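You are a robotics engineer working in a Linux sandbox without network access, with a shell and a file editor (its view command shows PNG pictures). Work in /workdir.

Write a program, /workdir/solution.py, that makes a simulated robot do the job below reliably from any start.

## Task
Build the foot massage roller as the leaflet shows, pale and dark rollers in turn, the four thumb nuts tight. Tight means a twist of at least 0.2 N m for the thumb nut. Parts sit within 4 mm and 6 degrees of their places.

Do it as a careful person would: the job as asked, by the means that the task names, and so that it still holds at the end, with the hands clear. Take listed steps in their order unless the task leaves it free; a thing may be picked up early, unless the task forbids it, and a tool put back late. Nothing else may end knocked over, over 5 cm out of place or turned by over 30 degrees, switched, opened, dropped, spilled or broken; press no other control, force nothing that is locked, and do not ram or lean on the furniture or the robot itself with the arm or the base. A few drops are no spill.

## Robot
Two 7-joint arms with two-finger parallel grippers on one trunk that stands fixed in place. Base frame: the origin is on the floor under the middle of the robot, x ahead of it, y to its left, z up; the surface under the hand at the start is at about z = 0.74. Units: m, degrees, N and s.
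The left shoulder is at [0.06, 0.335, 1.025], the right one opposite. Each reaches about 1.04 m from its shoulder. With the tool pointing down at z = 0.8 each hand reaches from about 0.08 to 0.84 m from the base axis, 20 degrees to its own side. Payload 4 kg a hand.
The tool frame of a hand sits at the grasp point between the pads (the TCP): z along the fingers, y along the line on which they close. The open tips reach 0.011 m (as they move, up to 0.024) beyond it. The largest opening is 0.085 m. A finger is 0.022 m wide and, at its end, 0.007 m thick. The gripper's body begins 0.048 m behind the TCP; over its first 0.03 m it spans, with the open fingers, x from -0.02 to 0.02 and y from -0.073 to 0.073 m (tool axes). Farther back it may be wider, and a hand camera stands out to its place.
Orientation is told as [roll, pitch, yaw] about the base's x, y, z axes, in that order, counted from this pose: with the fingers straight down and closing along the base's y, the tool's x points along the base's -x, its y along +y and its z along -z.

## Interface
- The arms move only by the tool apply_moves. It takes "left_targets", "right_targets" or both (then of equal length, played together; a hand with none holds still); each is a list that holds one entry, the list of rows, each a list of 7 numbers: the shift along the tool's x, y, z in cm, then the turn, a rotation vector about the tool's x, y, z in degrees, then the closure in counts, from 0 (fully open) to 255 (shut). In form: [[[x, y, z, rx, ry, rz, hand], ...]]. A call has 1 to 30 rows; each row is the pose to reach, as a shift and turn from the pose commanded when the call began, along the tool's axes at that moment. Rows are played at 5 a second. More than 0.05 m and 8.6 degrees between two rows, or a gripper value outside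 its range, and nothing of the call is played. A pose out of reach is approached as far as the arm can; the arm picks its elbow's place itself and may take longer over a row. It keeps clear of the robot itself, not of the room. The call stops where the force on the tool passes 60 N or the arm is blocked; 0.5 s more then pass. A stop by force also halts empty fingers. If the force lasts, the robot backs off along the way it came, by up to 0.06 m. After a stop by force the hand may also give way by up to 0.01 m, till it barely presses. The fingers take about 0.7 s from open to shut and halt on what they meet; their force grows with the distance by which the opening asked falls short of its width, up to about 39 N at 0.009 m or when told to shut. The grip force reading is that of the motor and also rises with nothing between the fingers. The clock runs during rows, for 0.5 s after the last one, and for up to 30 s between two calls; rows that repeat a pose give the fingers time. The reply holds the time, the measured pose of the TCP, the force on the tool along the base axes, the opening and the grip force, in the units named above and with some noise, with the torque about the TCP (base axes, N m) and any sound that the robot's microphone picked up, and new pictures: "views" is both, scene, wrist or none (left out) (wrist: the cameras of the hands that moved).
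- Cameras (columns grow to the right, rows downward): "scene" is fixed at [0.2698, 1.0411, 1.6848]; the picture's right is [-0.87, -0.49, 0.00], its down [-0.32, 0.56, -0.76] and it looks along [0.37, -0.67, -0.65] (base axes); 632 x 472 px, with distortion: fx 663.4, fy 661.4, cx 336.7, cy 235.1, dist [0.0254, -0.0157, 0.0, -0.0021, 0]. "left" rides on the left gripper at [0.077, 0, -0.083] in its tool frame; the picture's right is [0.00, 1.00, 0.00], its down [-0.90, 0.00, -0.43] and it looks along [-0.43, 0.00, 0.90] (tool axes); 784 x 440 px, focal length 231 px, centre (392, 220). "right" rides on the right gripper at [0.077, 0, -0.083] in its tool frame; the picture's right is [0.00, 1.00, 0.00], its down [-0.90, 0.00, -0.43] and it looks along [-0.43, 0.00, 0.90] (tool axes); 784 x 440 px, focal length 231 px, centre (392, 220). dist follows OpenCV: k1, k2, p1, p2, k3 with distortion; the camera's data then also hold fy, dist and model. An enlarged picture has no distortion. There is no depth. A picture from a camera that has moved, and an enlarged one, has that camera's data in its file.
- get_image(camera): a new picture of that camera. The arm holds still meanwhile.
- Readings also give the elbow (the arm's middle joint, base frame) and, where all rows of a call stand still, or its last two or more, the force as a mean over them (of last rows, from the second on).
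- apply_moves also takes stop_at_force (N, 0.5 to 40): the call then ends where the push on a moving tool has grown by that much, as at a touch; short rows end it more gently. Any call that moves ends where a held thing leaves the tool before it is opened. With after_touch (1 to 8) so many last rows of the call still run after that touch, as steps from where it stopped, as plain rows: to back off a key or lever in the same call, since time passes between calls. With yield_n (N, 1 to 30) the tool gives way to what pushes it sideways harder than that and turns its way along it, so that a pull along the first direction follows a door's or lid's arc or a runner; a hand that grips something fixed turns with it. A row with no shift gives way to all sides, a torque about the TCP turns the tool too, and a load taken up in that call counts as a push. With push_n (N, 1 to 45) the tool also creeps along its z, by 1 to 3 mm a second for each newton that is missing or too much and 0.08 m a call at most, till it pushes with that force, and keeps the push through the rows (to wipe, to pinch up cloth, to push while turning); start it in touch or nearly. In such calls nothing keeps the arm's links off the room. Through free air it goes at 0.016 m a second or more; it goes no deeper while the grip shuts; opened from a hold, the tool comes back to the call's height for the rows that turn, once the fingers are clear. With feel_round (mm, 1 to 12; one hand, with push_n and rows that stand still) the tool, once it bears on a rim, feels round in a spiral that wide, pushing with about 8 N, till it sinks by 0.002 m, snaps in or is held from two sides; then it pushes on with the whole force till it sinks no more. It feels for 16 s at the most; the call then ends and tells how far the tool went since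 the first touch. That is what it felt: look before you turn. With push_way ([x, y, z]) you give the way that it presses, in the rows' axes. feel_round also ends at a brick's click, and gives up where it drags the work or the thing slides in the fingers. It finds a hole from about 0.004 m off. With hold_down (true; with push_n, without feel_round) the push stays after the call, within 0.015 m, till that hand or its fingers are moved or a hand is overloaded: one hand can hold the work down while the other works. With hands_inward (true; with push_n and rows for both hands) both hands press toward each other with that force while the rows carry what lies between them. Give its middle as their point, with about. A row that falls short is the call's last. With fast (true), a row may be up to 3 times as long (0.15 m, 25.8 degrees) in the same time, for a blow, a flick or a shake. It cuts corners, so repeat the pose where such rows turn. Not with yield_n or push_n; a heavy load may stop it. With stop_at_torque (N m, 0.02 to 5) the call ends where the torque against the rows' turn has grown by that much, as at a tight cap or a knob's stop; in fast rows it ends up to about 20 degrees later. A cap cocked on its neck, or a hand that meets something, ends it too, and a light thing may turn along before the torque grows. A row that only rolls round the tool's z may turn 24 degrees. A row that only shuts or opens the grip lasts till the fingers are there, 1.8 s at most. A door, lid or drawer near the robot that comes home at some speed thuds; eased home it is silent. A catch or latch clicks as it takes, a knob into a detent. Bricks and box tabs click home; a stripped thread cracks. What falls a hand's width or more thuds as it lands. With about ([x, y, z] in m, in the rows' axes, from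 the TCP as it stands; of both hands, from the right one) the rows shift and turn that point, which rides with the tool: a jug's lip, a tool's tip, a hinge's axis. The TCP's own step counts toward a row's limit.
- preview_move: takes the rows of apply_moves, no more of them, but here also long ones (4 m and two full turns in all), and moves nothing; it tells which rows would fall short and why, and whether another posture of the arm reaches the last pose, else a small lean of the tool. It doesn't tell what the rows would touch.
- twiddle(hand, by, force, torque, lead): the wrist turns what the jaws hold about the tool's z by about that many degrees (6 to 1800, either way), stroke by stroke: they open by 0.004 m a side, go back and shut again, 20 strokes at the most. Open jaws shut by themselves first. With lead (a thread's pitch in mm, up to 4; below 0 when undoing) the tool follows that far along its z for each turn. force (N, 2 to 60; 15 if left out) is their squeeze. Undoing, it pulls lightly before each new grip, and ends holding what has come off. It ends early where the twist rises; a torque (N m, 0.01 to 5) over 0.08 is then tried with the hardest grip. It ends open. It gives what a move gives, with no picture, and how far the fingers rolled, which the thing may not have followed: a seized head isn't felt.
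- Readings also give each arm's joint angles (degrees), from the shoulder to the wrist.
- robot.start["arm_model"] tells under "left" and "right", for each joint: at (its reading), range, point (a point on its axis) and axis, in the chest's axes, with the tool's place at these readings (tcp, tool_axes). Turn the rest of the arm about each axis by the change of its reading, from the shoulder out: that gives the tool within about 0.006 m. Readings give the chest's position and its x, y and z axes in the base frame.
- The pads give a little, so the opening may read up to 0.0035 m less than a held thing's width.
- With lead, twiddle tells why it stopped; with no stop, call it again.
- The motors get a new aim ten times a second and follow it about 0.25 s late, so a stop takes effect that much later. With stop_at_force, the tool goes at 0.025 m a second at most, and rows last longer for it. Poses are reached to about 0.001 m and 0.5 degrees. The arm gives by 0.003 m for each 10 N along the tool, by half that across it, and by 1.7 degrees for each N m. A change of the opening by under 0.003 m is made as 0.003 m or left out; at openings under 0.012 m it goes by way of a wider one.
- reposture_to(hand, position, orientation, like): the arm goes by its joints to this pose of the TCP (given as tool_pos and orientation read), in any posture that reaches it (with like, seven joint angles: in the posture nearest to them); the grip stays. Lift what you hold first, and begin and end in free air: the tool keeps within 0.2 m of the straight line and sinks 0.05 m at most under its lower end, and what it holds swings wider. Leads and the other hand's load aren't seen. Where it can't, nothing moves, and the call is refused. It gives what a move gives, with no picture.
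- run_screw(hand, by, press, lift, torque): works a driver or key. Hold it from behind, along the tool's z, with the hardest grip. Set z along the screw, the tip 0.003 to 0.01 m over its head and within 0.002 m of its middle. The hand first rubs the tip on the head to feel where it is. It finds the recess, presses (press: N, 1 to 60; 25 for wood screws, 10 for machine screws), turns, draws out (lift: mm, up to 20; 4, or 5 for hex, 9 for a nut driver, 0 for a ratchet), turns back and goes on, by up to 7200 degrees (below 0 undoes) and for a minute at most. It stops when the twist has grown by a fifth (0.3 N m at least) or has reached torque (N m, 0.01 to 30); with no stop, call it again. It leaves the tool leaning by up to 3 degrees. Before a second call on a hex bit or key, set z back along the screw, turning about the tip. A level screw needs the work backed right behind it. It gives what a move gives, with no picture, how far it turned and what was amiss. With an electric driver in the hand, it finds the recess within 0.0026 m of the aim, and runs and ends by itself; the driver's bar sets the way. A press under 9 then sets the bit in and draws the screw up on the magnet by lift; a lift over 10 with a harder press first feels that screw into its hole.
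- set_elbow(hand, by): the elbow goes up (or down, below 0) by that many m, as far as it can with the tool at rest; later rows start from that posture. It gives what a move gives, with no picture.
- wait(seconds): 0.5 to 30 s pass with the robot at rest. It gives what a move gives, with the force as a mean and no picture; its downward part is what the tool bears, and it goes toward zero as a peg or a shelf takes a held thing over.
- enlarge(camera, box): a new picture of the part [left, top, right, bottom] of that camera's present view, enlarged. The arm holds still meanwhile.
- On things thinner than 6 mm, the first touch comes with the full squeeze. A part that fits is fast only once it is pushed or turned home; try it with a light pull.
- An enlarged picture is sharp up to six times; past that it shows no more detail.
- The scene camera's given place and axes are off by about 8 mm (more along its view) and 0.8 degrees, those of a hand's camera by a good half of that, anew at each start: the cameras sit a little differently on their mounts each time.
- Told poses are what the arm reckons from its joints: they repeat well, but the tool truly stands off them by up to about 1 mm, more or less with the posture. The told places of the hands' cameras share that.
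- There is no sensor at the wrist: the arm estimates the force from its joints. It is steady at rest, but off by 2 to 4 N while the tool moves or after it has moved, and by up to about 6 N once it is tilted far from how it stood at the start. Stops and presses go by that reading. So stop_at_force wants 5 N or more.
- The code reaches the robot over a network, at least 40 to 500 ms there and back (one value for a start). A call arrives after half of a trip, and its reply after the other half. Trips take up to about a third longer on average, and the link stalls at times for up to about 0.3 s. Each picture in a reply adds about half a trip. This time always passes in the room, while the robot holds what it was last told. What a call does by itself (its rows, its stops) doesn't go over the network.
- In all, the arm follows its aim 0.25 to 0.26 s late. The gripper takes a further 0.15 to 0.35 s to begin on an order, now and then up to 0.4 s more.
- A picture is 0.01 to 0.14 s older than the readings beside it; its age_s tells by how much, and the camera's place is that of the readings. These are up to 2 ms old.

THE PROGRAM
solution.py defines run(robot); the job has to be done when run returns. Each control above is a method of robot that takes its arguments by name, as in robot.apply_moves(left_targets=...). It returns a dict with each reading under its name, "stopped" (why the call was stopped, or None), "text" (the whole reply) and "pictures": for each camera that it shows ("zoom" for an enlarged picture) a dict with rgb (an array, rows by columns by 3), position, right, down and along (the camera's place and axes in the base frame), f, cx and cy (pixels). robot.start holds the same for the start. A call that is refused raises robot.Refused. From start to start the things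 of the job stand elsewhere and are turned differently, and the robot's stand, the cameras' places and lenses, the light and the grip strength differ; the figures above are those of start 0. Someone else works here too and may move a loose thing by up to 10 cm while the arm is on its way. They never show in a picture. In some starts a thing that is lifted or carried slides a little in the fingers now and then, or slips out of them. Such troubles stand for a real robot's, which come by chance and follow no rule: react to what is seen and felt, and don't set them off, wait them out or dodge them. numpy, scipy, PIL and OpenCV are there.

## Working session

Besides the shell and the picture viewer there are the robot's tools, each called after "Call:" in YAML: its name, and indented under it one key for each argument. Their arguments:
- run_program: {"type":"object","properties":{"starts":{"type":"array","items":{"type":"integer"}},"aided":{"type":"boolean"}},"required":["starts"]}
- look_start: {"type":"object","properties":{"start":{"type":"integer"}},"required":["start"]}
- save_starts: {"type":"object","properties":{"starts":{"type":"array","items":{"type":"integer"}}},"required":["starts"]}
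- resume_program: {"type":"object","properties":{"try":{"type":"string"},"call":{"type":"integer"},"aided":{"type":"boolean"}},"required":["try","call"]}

Start 0 reads:
clock: 0.0
left_tool_pos: [0.4315, 0.1592, 1.057]
left_orientation: [0.0, 0.0, 0.0]
left_wrist_force: [0.0, 0.0, 0.0]
left_torque: [0.0, 0.0, 0.0]
left_finger_gap: 0.0853
left_gripper_force: 0.1
left_joint angles: [-1.0, 17.1, -34.5, 87.4, 9.8, 78.5, 145.7]
left_elbow: [0.1801, 0.3388, 1.428]
right_tool_pos: [0.4916, -0.2324, 1.047]
right_orientation: [0.0, -0.1, -0.1]
right_wrist_force: [0.0, 0.0, 0.0]
right_torque: [0.0, 0.0, 0.0]
right_finger_gap: 0.0853
right_gripper_force: 0.0
right_joint angles: [-26.3, 32.3, -66.4, 82.1, 29.5, 84.4, 140.5]
right_elbow: [0.253, -0.4361, 1.3839]
chest position: [0.0, -0.0001, 1.0248]
chest axes: [[1.0, -0.0004, 0.0], [0.0004, 1.0, 0.0], [0.0, 0.0, 1.0]]
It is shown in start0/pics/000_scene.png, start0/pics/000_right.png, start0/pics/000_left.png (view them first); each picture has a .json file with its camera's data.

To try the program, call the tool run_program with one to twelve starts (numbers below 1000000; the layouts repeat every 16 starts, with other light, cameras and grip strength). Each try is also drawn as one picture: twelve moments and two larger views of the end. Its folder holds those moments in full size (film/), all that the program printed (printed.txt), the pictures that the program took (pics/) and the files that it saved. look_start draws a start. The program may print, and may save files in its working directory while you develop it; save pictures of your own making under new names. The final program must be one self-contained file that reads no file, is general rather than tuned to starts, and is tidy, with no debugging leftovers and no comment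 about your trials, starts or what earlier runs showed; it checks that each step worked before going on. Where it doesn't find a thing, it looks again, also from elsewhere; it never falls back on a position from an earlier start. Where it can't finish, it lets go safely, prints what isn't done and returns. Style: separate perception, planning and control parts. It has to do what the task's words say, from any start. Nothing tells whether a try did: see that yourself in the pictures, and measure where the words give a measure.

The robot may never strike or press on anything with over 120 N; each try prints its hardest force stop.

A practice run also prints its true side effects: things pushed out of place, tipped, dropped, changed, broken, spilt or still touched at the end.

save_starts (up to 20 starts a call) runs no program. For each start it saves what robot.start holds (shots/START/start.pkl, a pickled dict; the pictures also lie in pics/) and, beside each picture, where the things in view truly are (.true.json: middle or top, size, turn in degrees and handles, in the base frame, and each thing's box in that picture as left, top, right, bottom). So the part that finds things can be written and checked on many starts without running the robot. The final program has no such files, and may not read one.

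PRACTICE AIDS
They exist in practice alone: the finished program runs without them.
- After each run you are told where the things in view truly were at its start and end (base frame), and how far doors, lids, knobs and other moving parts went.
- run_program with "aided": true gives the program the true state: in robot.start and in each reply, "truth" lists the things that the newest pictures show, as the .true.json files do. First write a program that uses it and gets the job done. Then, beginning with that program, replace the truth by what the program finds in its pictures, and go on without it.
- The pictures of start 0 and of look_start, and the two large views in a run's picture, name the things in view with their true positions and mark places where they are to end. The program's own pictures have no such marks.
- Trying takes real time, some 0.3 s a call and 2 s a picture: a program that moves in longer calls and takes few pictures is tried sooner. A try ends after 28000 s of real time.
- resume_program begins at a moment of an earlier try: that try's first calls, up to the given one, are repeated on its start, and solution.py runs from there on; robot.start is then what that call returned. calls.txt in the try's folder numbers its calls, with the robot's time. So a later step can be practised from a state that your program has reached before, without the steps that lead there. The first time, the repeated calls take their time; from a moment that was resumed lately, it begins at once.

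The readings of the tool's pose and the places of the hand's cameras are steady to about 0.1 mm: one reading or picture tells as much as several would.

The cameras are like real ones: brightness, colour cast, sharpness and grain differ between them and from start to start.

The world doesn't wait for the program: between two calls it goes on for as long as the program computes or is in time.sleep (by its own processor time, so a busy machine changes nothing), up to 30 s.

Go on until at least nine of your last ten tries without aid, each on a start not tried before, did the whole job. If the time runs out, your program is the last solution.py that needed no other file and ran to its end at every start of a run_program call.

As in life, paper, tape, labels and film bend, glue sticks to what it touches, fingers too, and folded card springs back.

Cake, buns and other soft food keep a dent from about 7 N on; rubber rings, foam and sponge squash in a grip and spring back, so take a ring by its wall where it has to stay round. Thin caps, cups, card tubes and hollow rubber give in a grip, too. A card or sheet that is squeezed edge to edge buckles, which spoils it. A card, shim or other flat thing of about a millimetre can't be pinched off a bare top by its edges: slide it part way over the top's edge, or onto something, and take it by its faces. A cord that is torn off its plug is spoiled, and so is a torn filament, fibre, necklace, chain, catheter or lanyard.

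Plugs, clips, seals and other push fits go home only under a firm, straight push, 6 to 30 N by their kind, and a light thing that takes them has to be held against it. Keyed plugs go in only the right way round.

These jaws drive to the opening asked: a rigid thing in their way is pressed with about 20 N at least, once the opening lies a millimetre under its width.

```bash
cd /workdir; ls -laR . | head -50; cat start0/pics/*.json; nproc; free -g; python3 -c "import cv2, scipy, numpy; print(cv2.__version__, scipy.__version__, numpy.__version__)"
```

```text
.:
total 16
drwxr-xr-x  4 agent agent 4096 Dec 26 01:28 .
drwxr-xr-x 22 root  root  4096 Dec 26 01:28 ..
drwxr-xr-x  2 agent agent 4096 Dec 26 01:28 pics
drwxr-xr-x  3 agent agent 4096 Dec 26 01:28 start0

./pics:
total 8
drwxr-xr-x 2 agent agent 4096 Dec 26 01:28 .
drwxr-xr-x 4 agent agent 4096 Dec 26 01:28 ..

./start0:
total 12
drwxr-xr-x 3 agent agent 4096 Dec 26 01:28 .
drwxr-xr-x 4 agent agent 4096 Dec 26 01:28 ..
drwxr-xr-x 2 agent agent 4096 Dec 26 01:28 pics

./start0/pics:
total 1420
drwxr-xr-x 2 agent agent   4096 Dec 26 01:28 .
drwxr-xr-x 3 agent agent   4096 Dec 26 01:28 ..
-rw-r--r-- 1 agent agent    195 Jan  1  1970 000_left.json
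-rw-r--r-- 1 agent agent 513636 Jan  1  1970 000_left.png
-rw-r--r-- 1 agent agent    191 Jan  1  1970 000_right.json
-rw-r--r-- 1 agent agent 447405 Jan  1  1970 000_right.png
-rw-r--r-- 1 agent agent    274 Jan  1  1970 000_scene.json
-rw-r--r-- 1 agent agent 466031 Jan  1  1970 000_scene.png
{"position": [0.3539, 0.1603, 1.1399], "right": [0.0006, 1.0, 0.0005], "down": [0.9025, -0.0007, 0.4308], "along": [0.4308, 0.0002, -0.9025], "f": 231.3, "cx": 392.0, "cy": 220.0, "age_s": 0.111}{"position": [0.4145, -0.2315, 1.1301], "right": [0.0015, 1.0, 0.0007], "down": [0.902, -0.0016, 0.4319], "along": [0.4319, 0.0, -0.902], "f": 231.3, "cx": 392.0, "cy": 220.0, "age_s": 0.124}{"position": [0.2698, 1.0411, 1.6848], "right": [-0.8726, -0.4884, 0.0], "down": [-0.3157, 0.5639, -0.7631], "along": [0.3727, -0.6659, -0.6463], "f": 663.4, "cx": 336.7, "cy": 235.1, "fy": 661.4, "dist": [0.0254, -0.0157, 0.0, -0.0021, 0], "model": "radial", "age_s": 0.13}2
               total        used        free      shared  buff/cache   available
Mem:               3           0           3           0           0           3
Swap:              0           0           0
4.12.0 1.16.1 2.3.5
```

View /workdir/start0/pics/000_scene.png

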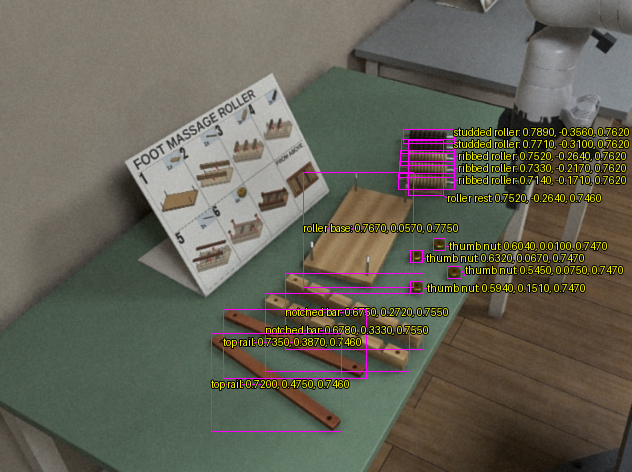

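View /workdir/start0/pics/000_right.png

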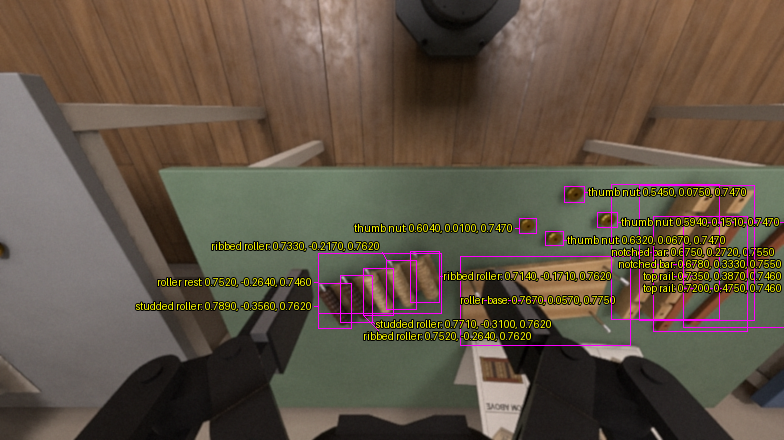

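View /workdir/start0/pics/000_left.png

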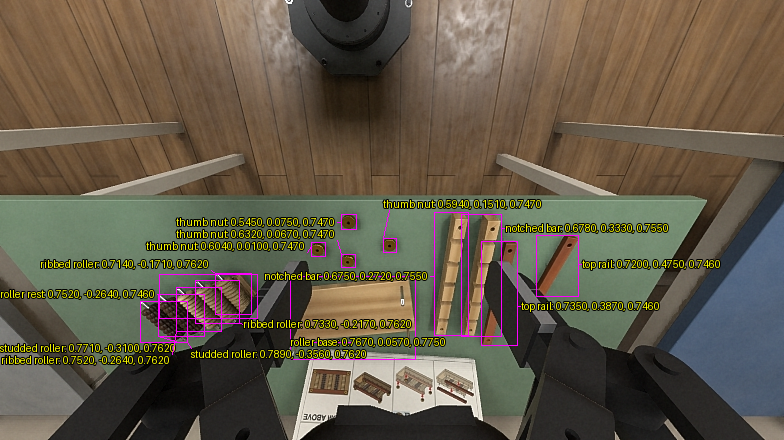

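Call:
save_starts:
  starts: [0,1,2,3,4,5,6,7,8,9,10,11,12,13,14,15]

```text
shots/0: start.pkl, pics/000_scene.true.json, pics/000_right.true.json, pics/000_left.true.json
shots/1: start.pkl, pics/000_scene.true.json, pics/000_right.true.json, pics/000_left.true.json
shots/2: start.pkl, pics/000_scene.true.json, pics/000_right.true.json, pics/000_left.true.json
shots/3: start.pkl, pics/000_scene.true.json, pics/000_right.true.json, pics/000_left.true.json
shots/4: start.pkl, pics/000_scene.true.json, pics/000_right.true.json, pics/000_left.true.json
shots/5: start.pkl, pics/000_scene.true.json, pics/000_right.true.json, pics/000_left.true.json
shots/6: start.pkl, pics/000_scene.true.json, pics/000_right.true.json, pics/000_left.true.json
shots/7: start.pkl, pics/000_scene.true.json, pics/000_right.true.json, pics/000_left.true.json
shots/8: start.pkl, pics/000_scene.true.json, pics/000_right.true.json, pics/000_left.true.json
shots/9: start.pkl, pics/000_scene.true.json, pics/000_right.true.json, pics/000_left.true.json
shots/10: start.pkl, pics/000_scene.true.json, pics/000_right.true.json, pics/000_left.true.json
shots/11: start.pkl, pics/000_scene.true.json, pics/000_right.true.json, pics/000_left.true.json
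shots/12: start.pkl, pics/000_scene.true.json, pics/000_right.true.json, pics/000_left.true.json
shots/13: start.pkl, pics/000_scene.true.json, pics/000_right.true.json, pics/000_left.true.json
shots/14: start.pkl, pics/000_scene.true.json, pics/000_right.true.json, pics/000_left.true.json
shots/15: start.pkl, pics/000_scene.true.json, pics/000_right.true.json, pics/000_left.true.json
```

```bash
cd /workdir; cat > solution.py <<'EOF'
import pickle
import numpy as np
from PIL import Image
def run(robot):
    s = robot.start
    print({k: v for k, v in s.items() if k not in ("pictures",)})
    for i, box in enumerate([[120,65,340,300],[125,130,245,230],[205,75,325,175],[160,190,280,295],[240,130,335,235],[290,160,430,290],[385,115,475,205],[205,265,430,435],[400,230,470,300]]):
        r = robot.enlarge(camera="scene", box=box)
        print(r["text"])
        print({k:v for k,v in r["pictures"]["zoom"].items() if k!="rgb"}, r["pictures"]["zoom"]["rgb"].shape)
EOF
```

```text
(no output)
```

Call:
run_program:
  starts: [0]
  aided: true

```text
start 0: the program ran to its end; ended at 3 s after 9 calls; force stops 0; side effects: none; picture: runs/002_start0/film.png
truly, at the start (base frame, m): roller base middle [0.767, 0.057, 0.775], turned -82.0 degrees; notched bar middle [0.675, 0.272, 0.755], turned -2.0 degrees; top rail middle [0.735, 0.387, 0.746], turned 1.0 degrees; notched bar middle [0.678, 0.333, 0.755], turned -1.0 degrees; top rail middle [0.72, 0.475, 0.746], turned -10.0 degrees; ribbed roller middle [0.714, -0.171, 0.762], turned -68.0 degrees; studded roller middle [0.771, -0.31, 0.762], turned -68.0 degrees; ribbed roller middle [0.733, -0.217, 0.762], turned -68.0 degrees; studded roller middle [0.789, -0.356, 0.762], turned -68.0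 degrees; ribbed roller middle [0.752, -0.264, 0.762], turned -68.0 degrees; thumb nut middle [0.594, 0.151, 0.747], turned -168.0 degrees; thumb nut middle [0.632, 0.067, 0.747], turned 177.0 degrees; thumb nut middle [0.604, 0.01, 0.747], turned -162.0 degrees; thumb nut middle [0.545, 0.075, 0.747], turned -159.0 degrees; roller rest middle [0.752, -0.264, 0.746], turned -68.0 degrees
truly, at the end (base frame, m): roller base middle [0.767, 0.057, 0.775], turned -82.0 degrees; notched bar middle [0.675, 0.272, 0.755], turned -2.0 degrees; top rail middle [0.735, 0.387, 0.746], turned 1.0 degrees; notched bar middle [0.678, 0.333, 0.755], turned -1.0 degrees; top rail middle [0.72, 0.475, 0.746], turned -10.0 degrees; ribbed roller middle [0.714, -0.171, 0.762], turned -68.0 degrees; studded roller middle [0.771, -0.31, 0.762], turned -68.0 degrees; ribbed roller middle [0.733, -0.217, 0.762], turned -68.0 degrees; studded roller middle [0.789, -0.356, 0.762], turned -68.0 degrees; ribbed roller middle [0.752, -0.264, 0.762], turned -68.0 degrees; thumb nut middle [0.594, 0.151, 0.747], turned -168.0 degrees; thumb nut middle [0.632, 0.067, 0.747], turned 177.0 degrees; thumb nut middle [0.604, 0.01, 0.747], turned -162.0 degrees; thumb nut middle [0.545, 0.075, 0.747], turned -159.0 degrees; roller rest middle [0.752, -0.264, 0.746], turned -68.0 degrees
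157,  0.5639, -0.7631]), 'along': array([ 0.3727, -0.6659, -0.6463]), 'f': 1331.2, 'cx': 528.9, 'cy': 341.8, 'age_s': 0.11} (472, 632, 3)
4.71 times; it has an f, cx and cy of its own
{'position': array([0.2698, 1.0411, 1.6848]), 'right': array([-0.8726, -0.4884,  0.    ]), 'down': array([-0.3157,  0.5639, -0.7631]), 'along': array([ 0.3727, -0.6659, -0.6463]), 'f': 3127.9, 'cx': 1028.5, 'cy': 496.3, 'age_s': 0.141} (472, 632, 3)
4.71 times; it has an f, cx and cy of its own
{'position': array([0.2698, 1.0411, 1.6848]), 'right': array([-0.8726, -0.4884,  0.    ]), 'down': array([-0.3157,  0.5639, -0.7631]), 'along': array([ 0.3727, -0.6659, -0.6463]), 'f': 3127.9, 'cx': 653.1, 'cy': 755.9, 'age_s': 0.125} (472, 632, 3)
4.49 times; it has an f, cx and cy of its own
{'position': array([0.2698, 1.0411, 1.6848]), 'right': array([-0.8726, -0.4884,  0.    ]), 'down': array([-0.3157,  0.5639, -0.7631]), 'along': array([ 0.3727, -0.6659, -0.6463]), 'f': 2976.7, 'cx': 838.2, 'cy': 202.8, 'age_s': 0.119} (472, 632, 3)
4.49 times; it has an f, cx and cy of its own
{'position': array([0.2698, 1.0411, 1.6848]), 'right': array([-0.8726, -0.4884,  0.    ]), 'down': array([-0.3157,  0.5639, -0.7631]), 'along': array([ 0.3727, -0.6659, -0.6463]), 'f': 2976.7, 'cx': 536.3, 'cy': 472.7, 'age_s': 0.116} (472, 632, 3)
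3.62 times; it has an f, cx and cy of its own
{'position': array([0.2698, 1.0411, 1.6848]), 'right': array([-0.8726, -0.4884,  0.    ]), 'down': array([-0.3157,  0.5639, -0.7631]), 'along': array([ 0.3727, -0.6659, -0.6463]), 'f': 2403.4, 'cx': 231.4, 'cy': 272.8, 'age_s': 0.123} (472, 632, 3)
5.24 times; it has an f, cx and cy of its own
{'position': array([0.2698, 1.0411, 1.6848]), 'right': array([-0.8726, -0.4884,  0.    ]), 'down': array([-0.3157,  0.5639, -0.7631]), 'along': array([ 0.3727, -0.6659, -0.6463]), 'f': 3475.1, 'cx': -173.2, 'cy': 630.5, 'age_s': 0.117} (472, 632, 3)
2.78 times; it has an f, cx and cy of its own
{'position': array([0.2698, 1.0411, 1.6848]), 'right': array([-0.8726, -0.4884,  0.    ]), 'down': array([-0.3157,  0.5639, -0.7631]), 'along': array([ 0.3727, -0.6659, -0.6463]), 'f': 1841.5, 'cx': 368.8, 'cy': -83.3, 'age_s': 0.124} (472, 632, 3)
6.73 times; it has an f, cx and cy of its own
{'position': array([0.2698, 1.0411, 1.6848]), 'right': array([-0.8726, -0.4884,  0.    ]), 'down': array([-0.3157,  0.5639, -0.7631]), 'along': array([ 0.3727, -0.6659, -0.6463]), 'f': 4466.9, 'cx': -346.2, 'cy': 34.2, 'age_s': 0.121} (472, 632, 3)
```

```bash
cd /workdir; ls -R runs/002_start0; head -c 9000 runs/002_start0/printed.txt; cat runs/002_start0/calls.txt; cat shots/0/pics/000_scene.true.json
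```

```text
runs/002_start0:
calls.txt
film
film.png
pics
printed.txt
solution.py

runs/002_start0/film:
00_0s.png
01_0s.png
02_0s.png
03_0s.png
04_0s.png
05_0s.png
06_3s.png
07_3s.png
08_3s.png
09_3s.png
10_3s.png
11_3s.png

runs/002_start0/pics:
000_left.json
000_left.png
000_right.json
000_right.png
000_scene.json
000_scene.png
001_zoom.json
001_zoom.png
002_zoom.json
002_zoom.png
003_zoom.json
003_zoom.png
004_zoom.json
004_zoom.png
005_zoom.json
005_zoom.png
006_zoom.json
006_zoom.png
007_zoom.json
007_zoom.png
008_zoom.json
008_zoom.png
009_zoom.json
009_zoom.png
{'stopped': None, 'text': 'clock: 0.0\nleft_tool_pos: [0.4315, 0.1592, 1.057]\nleft_orientation: [0.0, 0.0, 0.0]\nleft_wrist_force: [0.0, 0.0, 0.0]\nleft_torque: [0.0, 0.0, 0.0]\nleft_finger_gap: 0.0853\nleft_gripper_force: 0.1\nleft_joint angles: [-1.0, 17.1, -34.5, 87.4, 9.8, 78.5, 145.7]\nleft_elbow: [0.1801, 0.3388, 1.428]\nright_tool_pos: [0.4916, -0.2324, 1.047]\nright_orientation: [0.0, -0.1, -0.1]\nright_wrist_force: [0.0, 0.0, 0.0]\nright_torque: [0.0, 0.0, 0.0]\nright_finger_gap: 0.0853\nright_gripper_force: 0.0\nright_joint angles: [-26.3, 32.3, -66.4, 82.1, 29.5, 84.4, 140.5]\nright_elbow: [0.253, -0.4361, 1.3839]\nchest position: [0.0, -0.0001, 1.0248]\nchest axes: [[1.0, -0.0004, 0.0], [0.0004, 1.0, 0.0], [0.0, 0.0, 1.0]]', 'clock': 0.0, 'left_tool_pos': [0.4315, 0.1592, 1.057], 'left_orientation': [0.0, 0.0, 0.0], 'left_wrist_force': [0.0, 0.0, 0.0], 'left_torque': [0.0, 0.0, 0.0], 'left_finger_gap': 0.0853, 'left_gripper_force': 0.1, 'left_joint angles': [-1.0, 17.1, -34.5, 87.4, 9.8, 78.5, 145.7], 'left_elbow': [0.1801, 0.3388, 1.428], 'right_tool_pos': [0.4916, -0.2324, 1.047], 'right_orientation': [0.0, -0.1, -0.1], 'right_wrist_force': [0.0, 0.0, 0.0], 'right_torque': [0.0, 0.0, 0.0],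 'right_finger_gap': 0.0853, 'right_gripper_force': 0.0, 'right_joint angles': [-26.3, 32.3, -66.4, 82.1, 29.5, 84.4, 140.5], 'right_elbow': [0.253, -0.4361, 1.3839], 'chest position': [0.0, -0.0001, 1.0248], 'chest axes': [[1.0, -0.0004, 0.0], [0.0004, 1.0, 0.0], [0.0, 0.0, 1.0]], 'truth': [{'name': 'roller base', 'centre': [0.767, 0.057, 0.775], 'size': [0.29, 0.15, 0.07], 'yaw': -82.0, 'tilt': 0, 'foot_top_z': [0.74, 0.81]}, {'name': 'notched bar', 'centre': [0.675, 0.272, 0.755], 'size': [0.29, 0.022, 0.03], 'yaw': -2.0, 'tilt': 0, 'foot_top_z': [0.74, 0.77]}, {'name': 'top rail', 'centre': [0.735, 0.387, 0.746], 'size': [0.29, 0.022, 0.012], 'yaw': 1.0, 'tilt': 0, 'foot_top_z': [0.74, 0.752]}, {'name': 'notched bar', 'centre': [0.678, 0.333, 0.755], 'size': [0.29, 0.022, 0.03], 'yaw': -1.0, 'tilt': 0, 'foot_top_z': [0.74, 0.77]}, {'name': 'top rail', 'centre': [0.72, 0.475, 0.746], 'size': [0.29, 0.022, 0.012], 'yaw': -10.0, 'tilt': 0, 'foot_top_z': [0.74, 0.752]}, {'name': 'ribbed roller', 'centre': [0.714, -0.171, 0.762], 'size': [0.028, 0.13, 0.028], 'yaw': -68.0, 'tilt': 0, 'foot_top_z': [0.748, 0.776]}, {'name': 'studded roller', 'centre': [0.771, -0.31, 0.762], 'size': [0.028, 0.13, 0.028], 'yaw': -68.0, 'tilt': 0, 'foot_top_z': [0.748, 0.776]}, {'name': 'ribbed roller', 'centre': [0.733, -0.217, 0.762], 'size': [0.028, 0.13, 0.028], 'yaw': -68.0, 'tilt': 0, 'foot_top_z': [0.748, 0.776]}, {'name': 'studded roller', 'centre': [0.789, -0.356, 0.762], 'size': [0.028, 0.13, 0.028], 'yaw': -68.0, 'tilt': 0, 'foot_top_z': [0.748, 0.776]}, {'name': 'ribbed roller', 'centre': [0.752, -0.264, 0.762], 'size': [0.028, 0.13, 0.028], 'yaw': -68.0, 'tilt': 0, 'foot_top_z': [0.748, 0.776]}, {'name': 'thumb nut', 'centre': [0.594, 0.151, 0.747], 'size': [0.026, 0.026, 0.014],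 'yaw': -168.0, 'tilt': 0, 'foot_top_z': [0.74, 0.754]}, {'name': 'thumb nut', 'centre': [0.632, 0.067, 0.747], 'size': [0.026, 0.026, 0.014], 'yaw': 177.0, 'tilt': 0, 'foot_top_z': [0.74, 0.754]}, {'name': 'thumb nut', 'centre': [0.604, 0.01, 0.747], 'size': [0.026, 0.026, 0.014], 'yaw': -162.0, 'tilt': 0, 'foot_top_z': [0.74, 0.754]}, {'name': 'thumb nut', 'centre': [0.545, 0.075, 0.747], 'size': [0.026, 0.026, 0.014], 'yaw': -159.0, 'tilt': 0, 'foot_top_z': [0.74, 0.754]}, {'name': 'roller rest', 'centre': [0.752, -0.264, 0.746], 'size': [0.25, 0.08, 0.012], 'yaw': -68.0, 'tilt': 0, 'foot_top_z': [0.74, 0.752]}], 'arm_model': {'left': {'at': [-1.0, 17.12, -34.53, 87.41, 9.82, 78.5, 145.72], 'range': [[-175.0, 175.0], [-126.0, 126.0], [-175.0, 175.0], [2.0, 145.0], [-175.0, 175.0], [-117.0, 117.0], [-175.0, 175.0]], 'point': [[0.06, 0.33, -0.1284], [0.0599, 0.3354, 0.0], [0.1217, 0.3428, 0.2011], [0.1803, 0.3386, 0.4032], [0.3457, 0.2182, 0.3627], [0.4314, 0.1596, 0.3417], [0.4313, 0.1594, 0.1742]], 'axis': [[0.0, 0.0, -1.0], [-0.0175, 0.9998, 0.0], [0.2944, 0.0052, 0.9557], [0.5272, 0.8332, -0.1669], [0.8097, -0.5521, -0.1991], [0.5634, 0.8262, 0.0002], [0.0004, 0.0, -1.0]], 'slides': [False, False, False, False, False, False, False], 'tcp': [0.4314, 0.1594, 0.0322], 'tool_axes': [[-1.0, 0.0003, -0.0004], [0.0003, 1.0, 0.0], [0.0004, 0.0, -1.0]]}, 'right': {'at': [-26.29, 32.31, -66.37, 82.09, 29.51, 84.41, 140.47], 'range': [[-175.0, 175.0], [-126.0, 126.0], [-175.0, 175.0], [2.0, 145.0], [-175.0, 175.0], [-117.0, 117.0], [-175.0, 175.0]], 'point': [[0.06, -0.33, -0.1284], [0.0576, -0.3348, 0.0], [0.1556, -0.3903, 0.1778], [0.2532, -0.4357, 0.3587], [0.4101, -0.2994, 0.3419], [0.4914, -0.2323, 0.3317], [0.4916, -0.232, 0.1643]], 'axis': [[0.0, 0.0, 1.0], [0.4429, 0.8966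, 0.0], [-0.4792, 0.2368, -0.8451], [-0.5167, 0.7023, 0.4897], [-0.7687, -0.6324, 0.0959], [-0.6354, 0.7722, -0.0007], [-0.0016, -0.0005, 1.0]], 'slides': [False, False, False, False, False, False, False], 'tcp': [0.4918, -0.232, 0.0222], 'tool_axes': [[-1.0, 0.0014, -0.0016], [0.0014, 1.0, 0.0005], [0.0016, 0.0005, -1.0]]}}}
2.01 times; it has an f, cx and cy of its own
{'position': array([0.2698, 1.0411, 1.6848]), 'right': array([-0.8726, -0.4884,  0.    ]), 'down': array([-0.3157,  0.5639, -0.7631]), 'along': array([ 0.3727, -0.6659, -0.6463]), 'f': 1331.2, 'cx': 528.9, 'cy': 341.8, 'age_s': 0.11} (472, 632, 3)
4.71 times; it has an f, cx and cy of its own
{'position': array([0.2698, 1.0411, 1.6848]), 'right': array([-0.8726, -0.4884,  0.    ]), 'down': array([-0.3157,  0.5639, -0.7631]), 'along': array([ 0.3727, -0.6659, -0.6463]), 'f': 3127.9, 'cx': 1028.5, 'cy': 496.3, 'age_s': 0.141} (472, 632, 3)
4.71 times; it has an f, cx and cy of its own
{'position': array([0.2698, 1.0411, 1.6848]), 'right': array([-0.8726, -0.4884,  0.    ]), 'down': array([-0.3157,  0.5639, -0.7631]), 'along': array([ 0.3727, -0.6659, -0.6463]), 'f': 3127.9, 'cx': 653.1, 'cy': 755.9, 'age_s': 0.125} (472, 632, 3)
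4.49 times; it has an f, cx and cy of its own
{'position': array([0.2698, 1.0411, 1.6848]), 'right': array([-0.8726, -0.4884,  0.    ]), 'down': array([-0.3157,  0.5639, -0.7631]), 'along': array([ 0.3727, -0.6659, -0.6463]), 'f': 2976.7, 'cx': 838.2, 'cy': 202.8, 'age_s': 0.119} (472, 632, 3)
4.49 times; it has an f, cx and cy of its own
{'position': array([0.2698, 1.0411, 1.6848]), 'right': array([-0.8726, -0.4884,  0.    ]), 'down': array([-0.3157,  0.5639, -0.7631]), 'along': array([ 0.3727, -0.6659, -0.6463]), 'f': 2976.7, 'cx': 536.3, 'cy': 472.7, 'age_s': 0.116} (472, 632, 3)
3.62 times; it has an f, cx and cy of its own
{'position': array([0.2698, 1.0411, 1.6848]), 'right': array([-0.8726, -0.4884,  0.    ]), 'down': array([-0.3157,  0.5639, -0.7631]), 'along': array([ 0.3727, -0.6659, -0.6463]), 'f': 2403.4, 'cx': 231.4, 'cy': 272.8, 'age_s': 0.123} (472, 632, 3)
5.24 times; it has an f, cx and cy of its own
{'position': array([0.2698, 1.0411, 1.6848]), 'right': array([-0.8726, -0.4884,  0.    ]), 'down': array([-0.3157,  0.5639, -0.7631]), 'along': array([ 0.3727, -0.6659, -0.6463]), 'f': 3475.1, 'cx': -173.2, 'cy': 630.5, 'age_s': 0.117} (472, 632, 3)
2.78 times; it has an f, cx and cy of its own
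{'position': array([0.2698, 1.0411, 1.6848]), 'right': array([-0.8726, -0.4884,  0.    ]), 'down': array([-0.3157,  0.5639, -0.7631]), 'along': array([ 0.3727, -0.6659, -0.6463]), 'f': 1841.5, 'cx': 368.8, 'cy': -83.3, 'age_s': 0.124} (472, 632, 3)
6.73 times; it has an f, cx and cy of its own
{'position': array([0.2698, 1.0411, 1.6848]), 'right': array([-0.8726, -0.4884,  0.    ]), 'down': array([-0.3157,  0.5639, -0.7631]), 'along': array([ 0.3727, -0.6659, -0.6463]), 'f': 4466.9, 'cx': -346.2, 'cy': 34.2, 'age_s': 0.121} (472, 632, 3)
1 0.2 s enlarge
2 0.5 s enlarge
3 0.9 s enlarge
4 1.2 s enlarge
5 1.6 s enlarge
6 1.9 s enlarge
7 2.2 s enlarge
8 2.6 s enlarge
9 2.9 s enlarge
{"time_s": 0.0, "things": [{"name": "roller base", "centre": [0.767, 0.057, 0.775], "size": [0.29, 0.15, 0.07], "yaw": -82.0, "tilt": 0, "foot_top_z": [0.74, 0.81], "box": [303, 172, 413, 287]}, {"name": "notched bar", "centre": [0.675, 0.272, 0.755], "size": [0.29, 0.022, 0.03], "yaw": -2.0, "tilt": 0, "foot_top_z": [0.74, 0.77], "box": [285, 273, 423, 349]}, {"name": "top rail", "centre": [0.735, 0.387, 0.746], "size": [0.29, 0.022, 0.012], "yaw": 1.0, "tilt": 0, "foot_top_z": [0.74, 0.752], "box": [223, 309, 366, 378]}, {"name": "notched bar", "centre": [0.678, 0.333, 0.755], "size": [0.29, 0.022, 0.03], "yaw": -1.0, "tilt": 0, "foot_top_z": [0.74, 0.77], "box": [265, 293, 409, 371]}, {"name": "top rail", "centre": [0.72, 0.475, 0.746], "size": [0.29, 0.022, 0.012], "yaw": -10.0, "tilt": 0, "foot_top_z": [0.74, 0.752], "box": [211, 333, 341, 431]}, {"name": "ribbed roller", "centre": [0.714, -0.171, 0.762], "size": [0.028, 0.13, 0.028], "yaw": -68.0, "tilt": 0, "foot_top_z": [0.748, 0.776], "box": [398, 173, 454, 189]}, {"name": "studded roller", "centre": [0.771, -0.31, 0.762], "size": [0.028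, 0.13, 0.028], "yaw": -68.0, "tilt": 0, "foot_top_z": [0.748, 0.776], "box": [401, 139, 454, 153]}, {"name": "ribbed roller", "centre": [0.733, -0.217, 0.762], "size": [0.028, 0.13, 0.028], "yaw": -68.0, "tilt": 0, "foot_top_z": [0.748, 0.776], "box": [399, 161, 454, 177]}, {"name": "studded roller", "centre": [0.789, -0.356, 0.762], "size": [0.028, 0.13, 0.028], "yaw": -68.0, "tilt": 0, "foot_top_z": [0.748, 0.776], "box": [403, 129, 454, 143]}, {"name": "ribbed roller", "centre": [0.752, -0.264, 0.762], "size": [0.028, 0.13, 0.028], "yaw": -68.0, "tilt": 0, "foot_top_z": [0.748, 0.776], "box": [400, 150, 454, 165]}, {"name": "thumb nut", "centre": [0.594, 0.151, 0.747], "size": [0.026, 0.026, 0.014], "yaw": -168.0, "tilt": 0, "foot_top_z": [0.74, 0.754], "box": [410, 281, 423, 293]}, {"name": "thumb nut", "centre": [0.632, 0.067, 0.747], "size": [0.026, 0.026, 0.014], "yaw": 177.0, "tilt": 0, "foot_top_z": [0.74, 0.754], "box": [410, 250, 422, 262]}, {"name": "thumb nut", "centre": [0.604, 0.01, 0.747], "size": [0.026, 0.026, 0.014], "yaw": -162.0, "tilt": 0, "foot_top_z": [0.74, 0.754], "box": [433, 238, 445, 250]}, {"name": "thumb nut", "centre": [0.545, 0.075, 0.747], "size": [0.026, 0.026, 0.014], "yaw": -159.0, "tilt": 0, "foot_top_z": [0.74, 0.754], "box": [447, 266, 461, 278]}, {"name": "roller rest", "centre": [0.752, -0.264, 0.746], "size": [0.25, 0.08, 0.012], "yaw": -68.0, "tilt": 0, "foot_top_z": [0.74, 0.752], "box": [408, 140, 443, 195]}]}
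```

```bash
cd /workdir; mkdir -p tmp; cat > mont.py <<'EOF'
import sys
from PIL import Image
def mont(files, out, cols=2, scale=1.0):
    ims=[Image.open(f).convert('RGB') for f in files]
    w=max(i.width for i in ims); h=max(i.height for i in ims)
    rows=(len(ims)+cols-1)//cols
    M=Image.new('RGB',(w*cols,h*rows))
    for k,i in enumerate(ims): M.paste(i,((k%cols)*w,(k//cols)*h))
    if scale!=1: M=M.resize((int(M.width*scale),int(M.height*scale)),Image.LANCZOS)
    M.save(out)
if __name__=="__main__":
    mont(sys.argv[4:], sys.argv[1], int(sys.argv[2]), float(sys.argv[3]))
EOF
P=runs/002_start0/pics
python3 mont.py tmp/a.png 2 1.2 $P/002_zoom.png $P/003_zoom.png $P/004_zoom.png $P/005_zoom.png
python3 mont.py tmp/b.png 2 1.2 $P/006_zoom.png $P/007_zoom.png $P/008_zoom.png $P/009_zoom.png
python3 mont.py tmp/c.png 4 0.75 $(for i in $(seq 0 15); do echo shots/$i/pics/000_scene.png; done)
```

```text
(no output)
```

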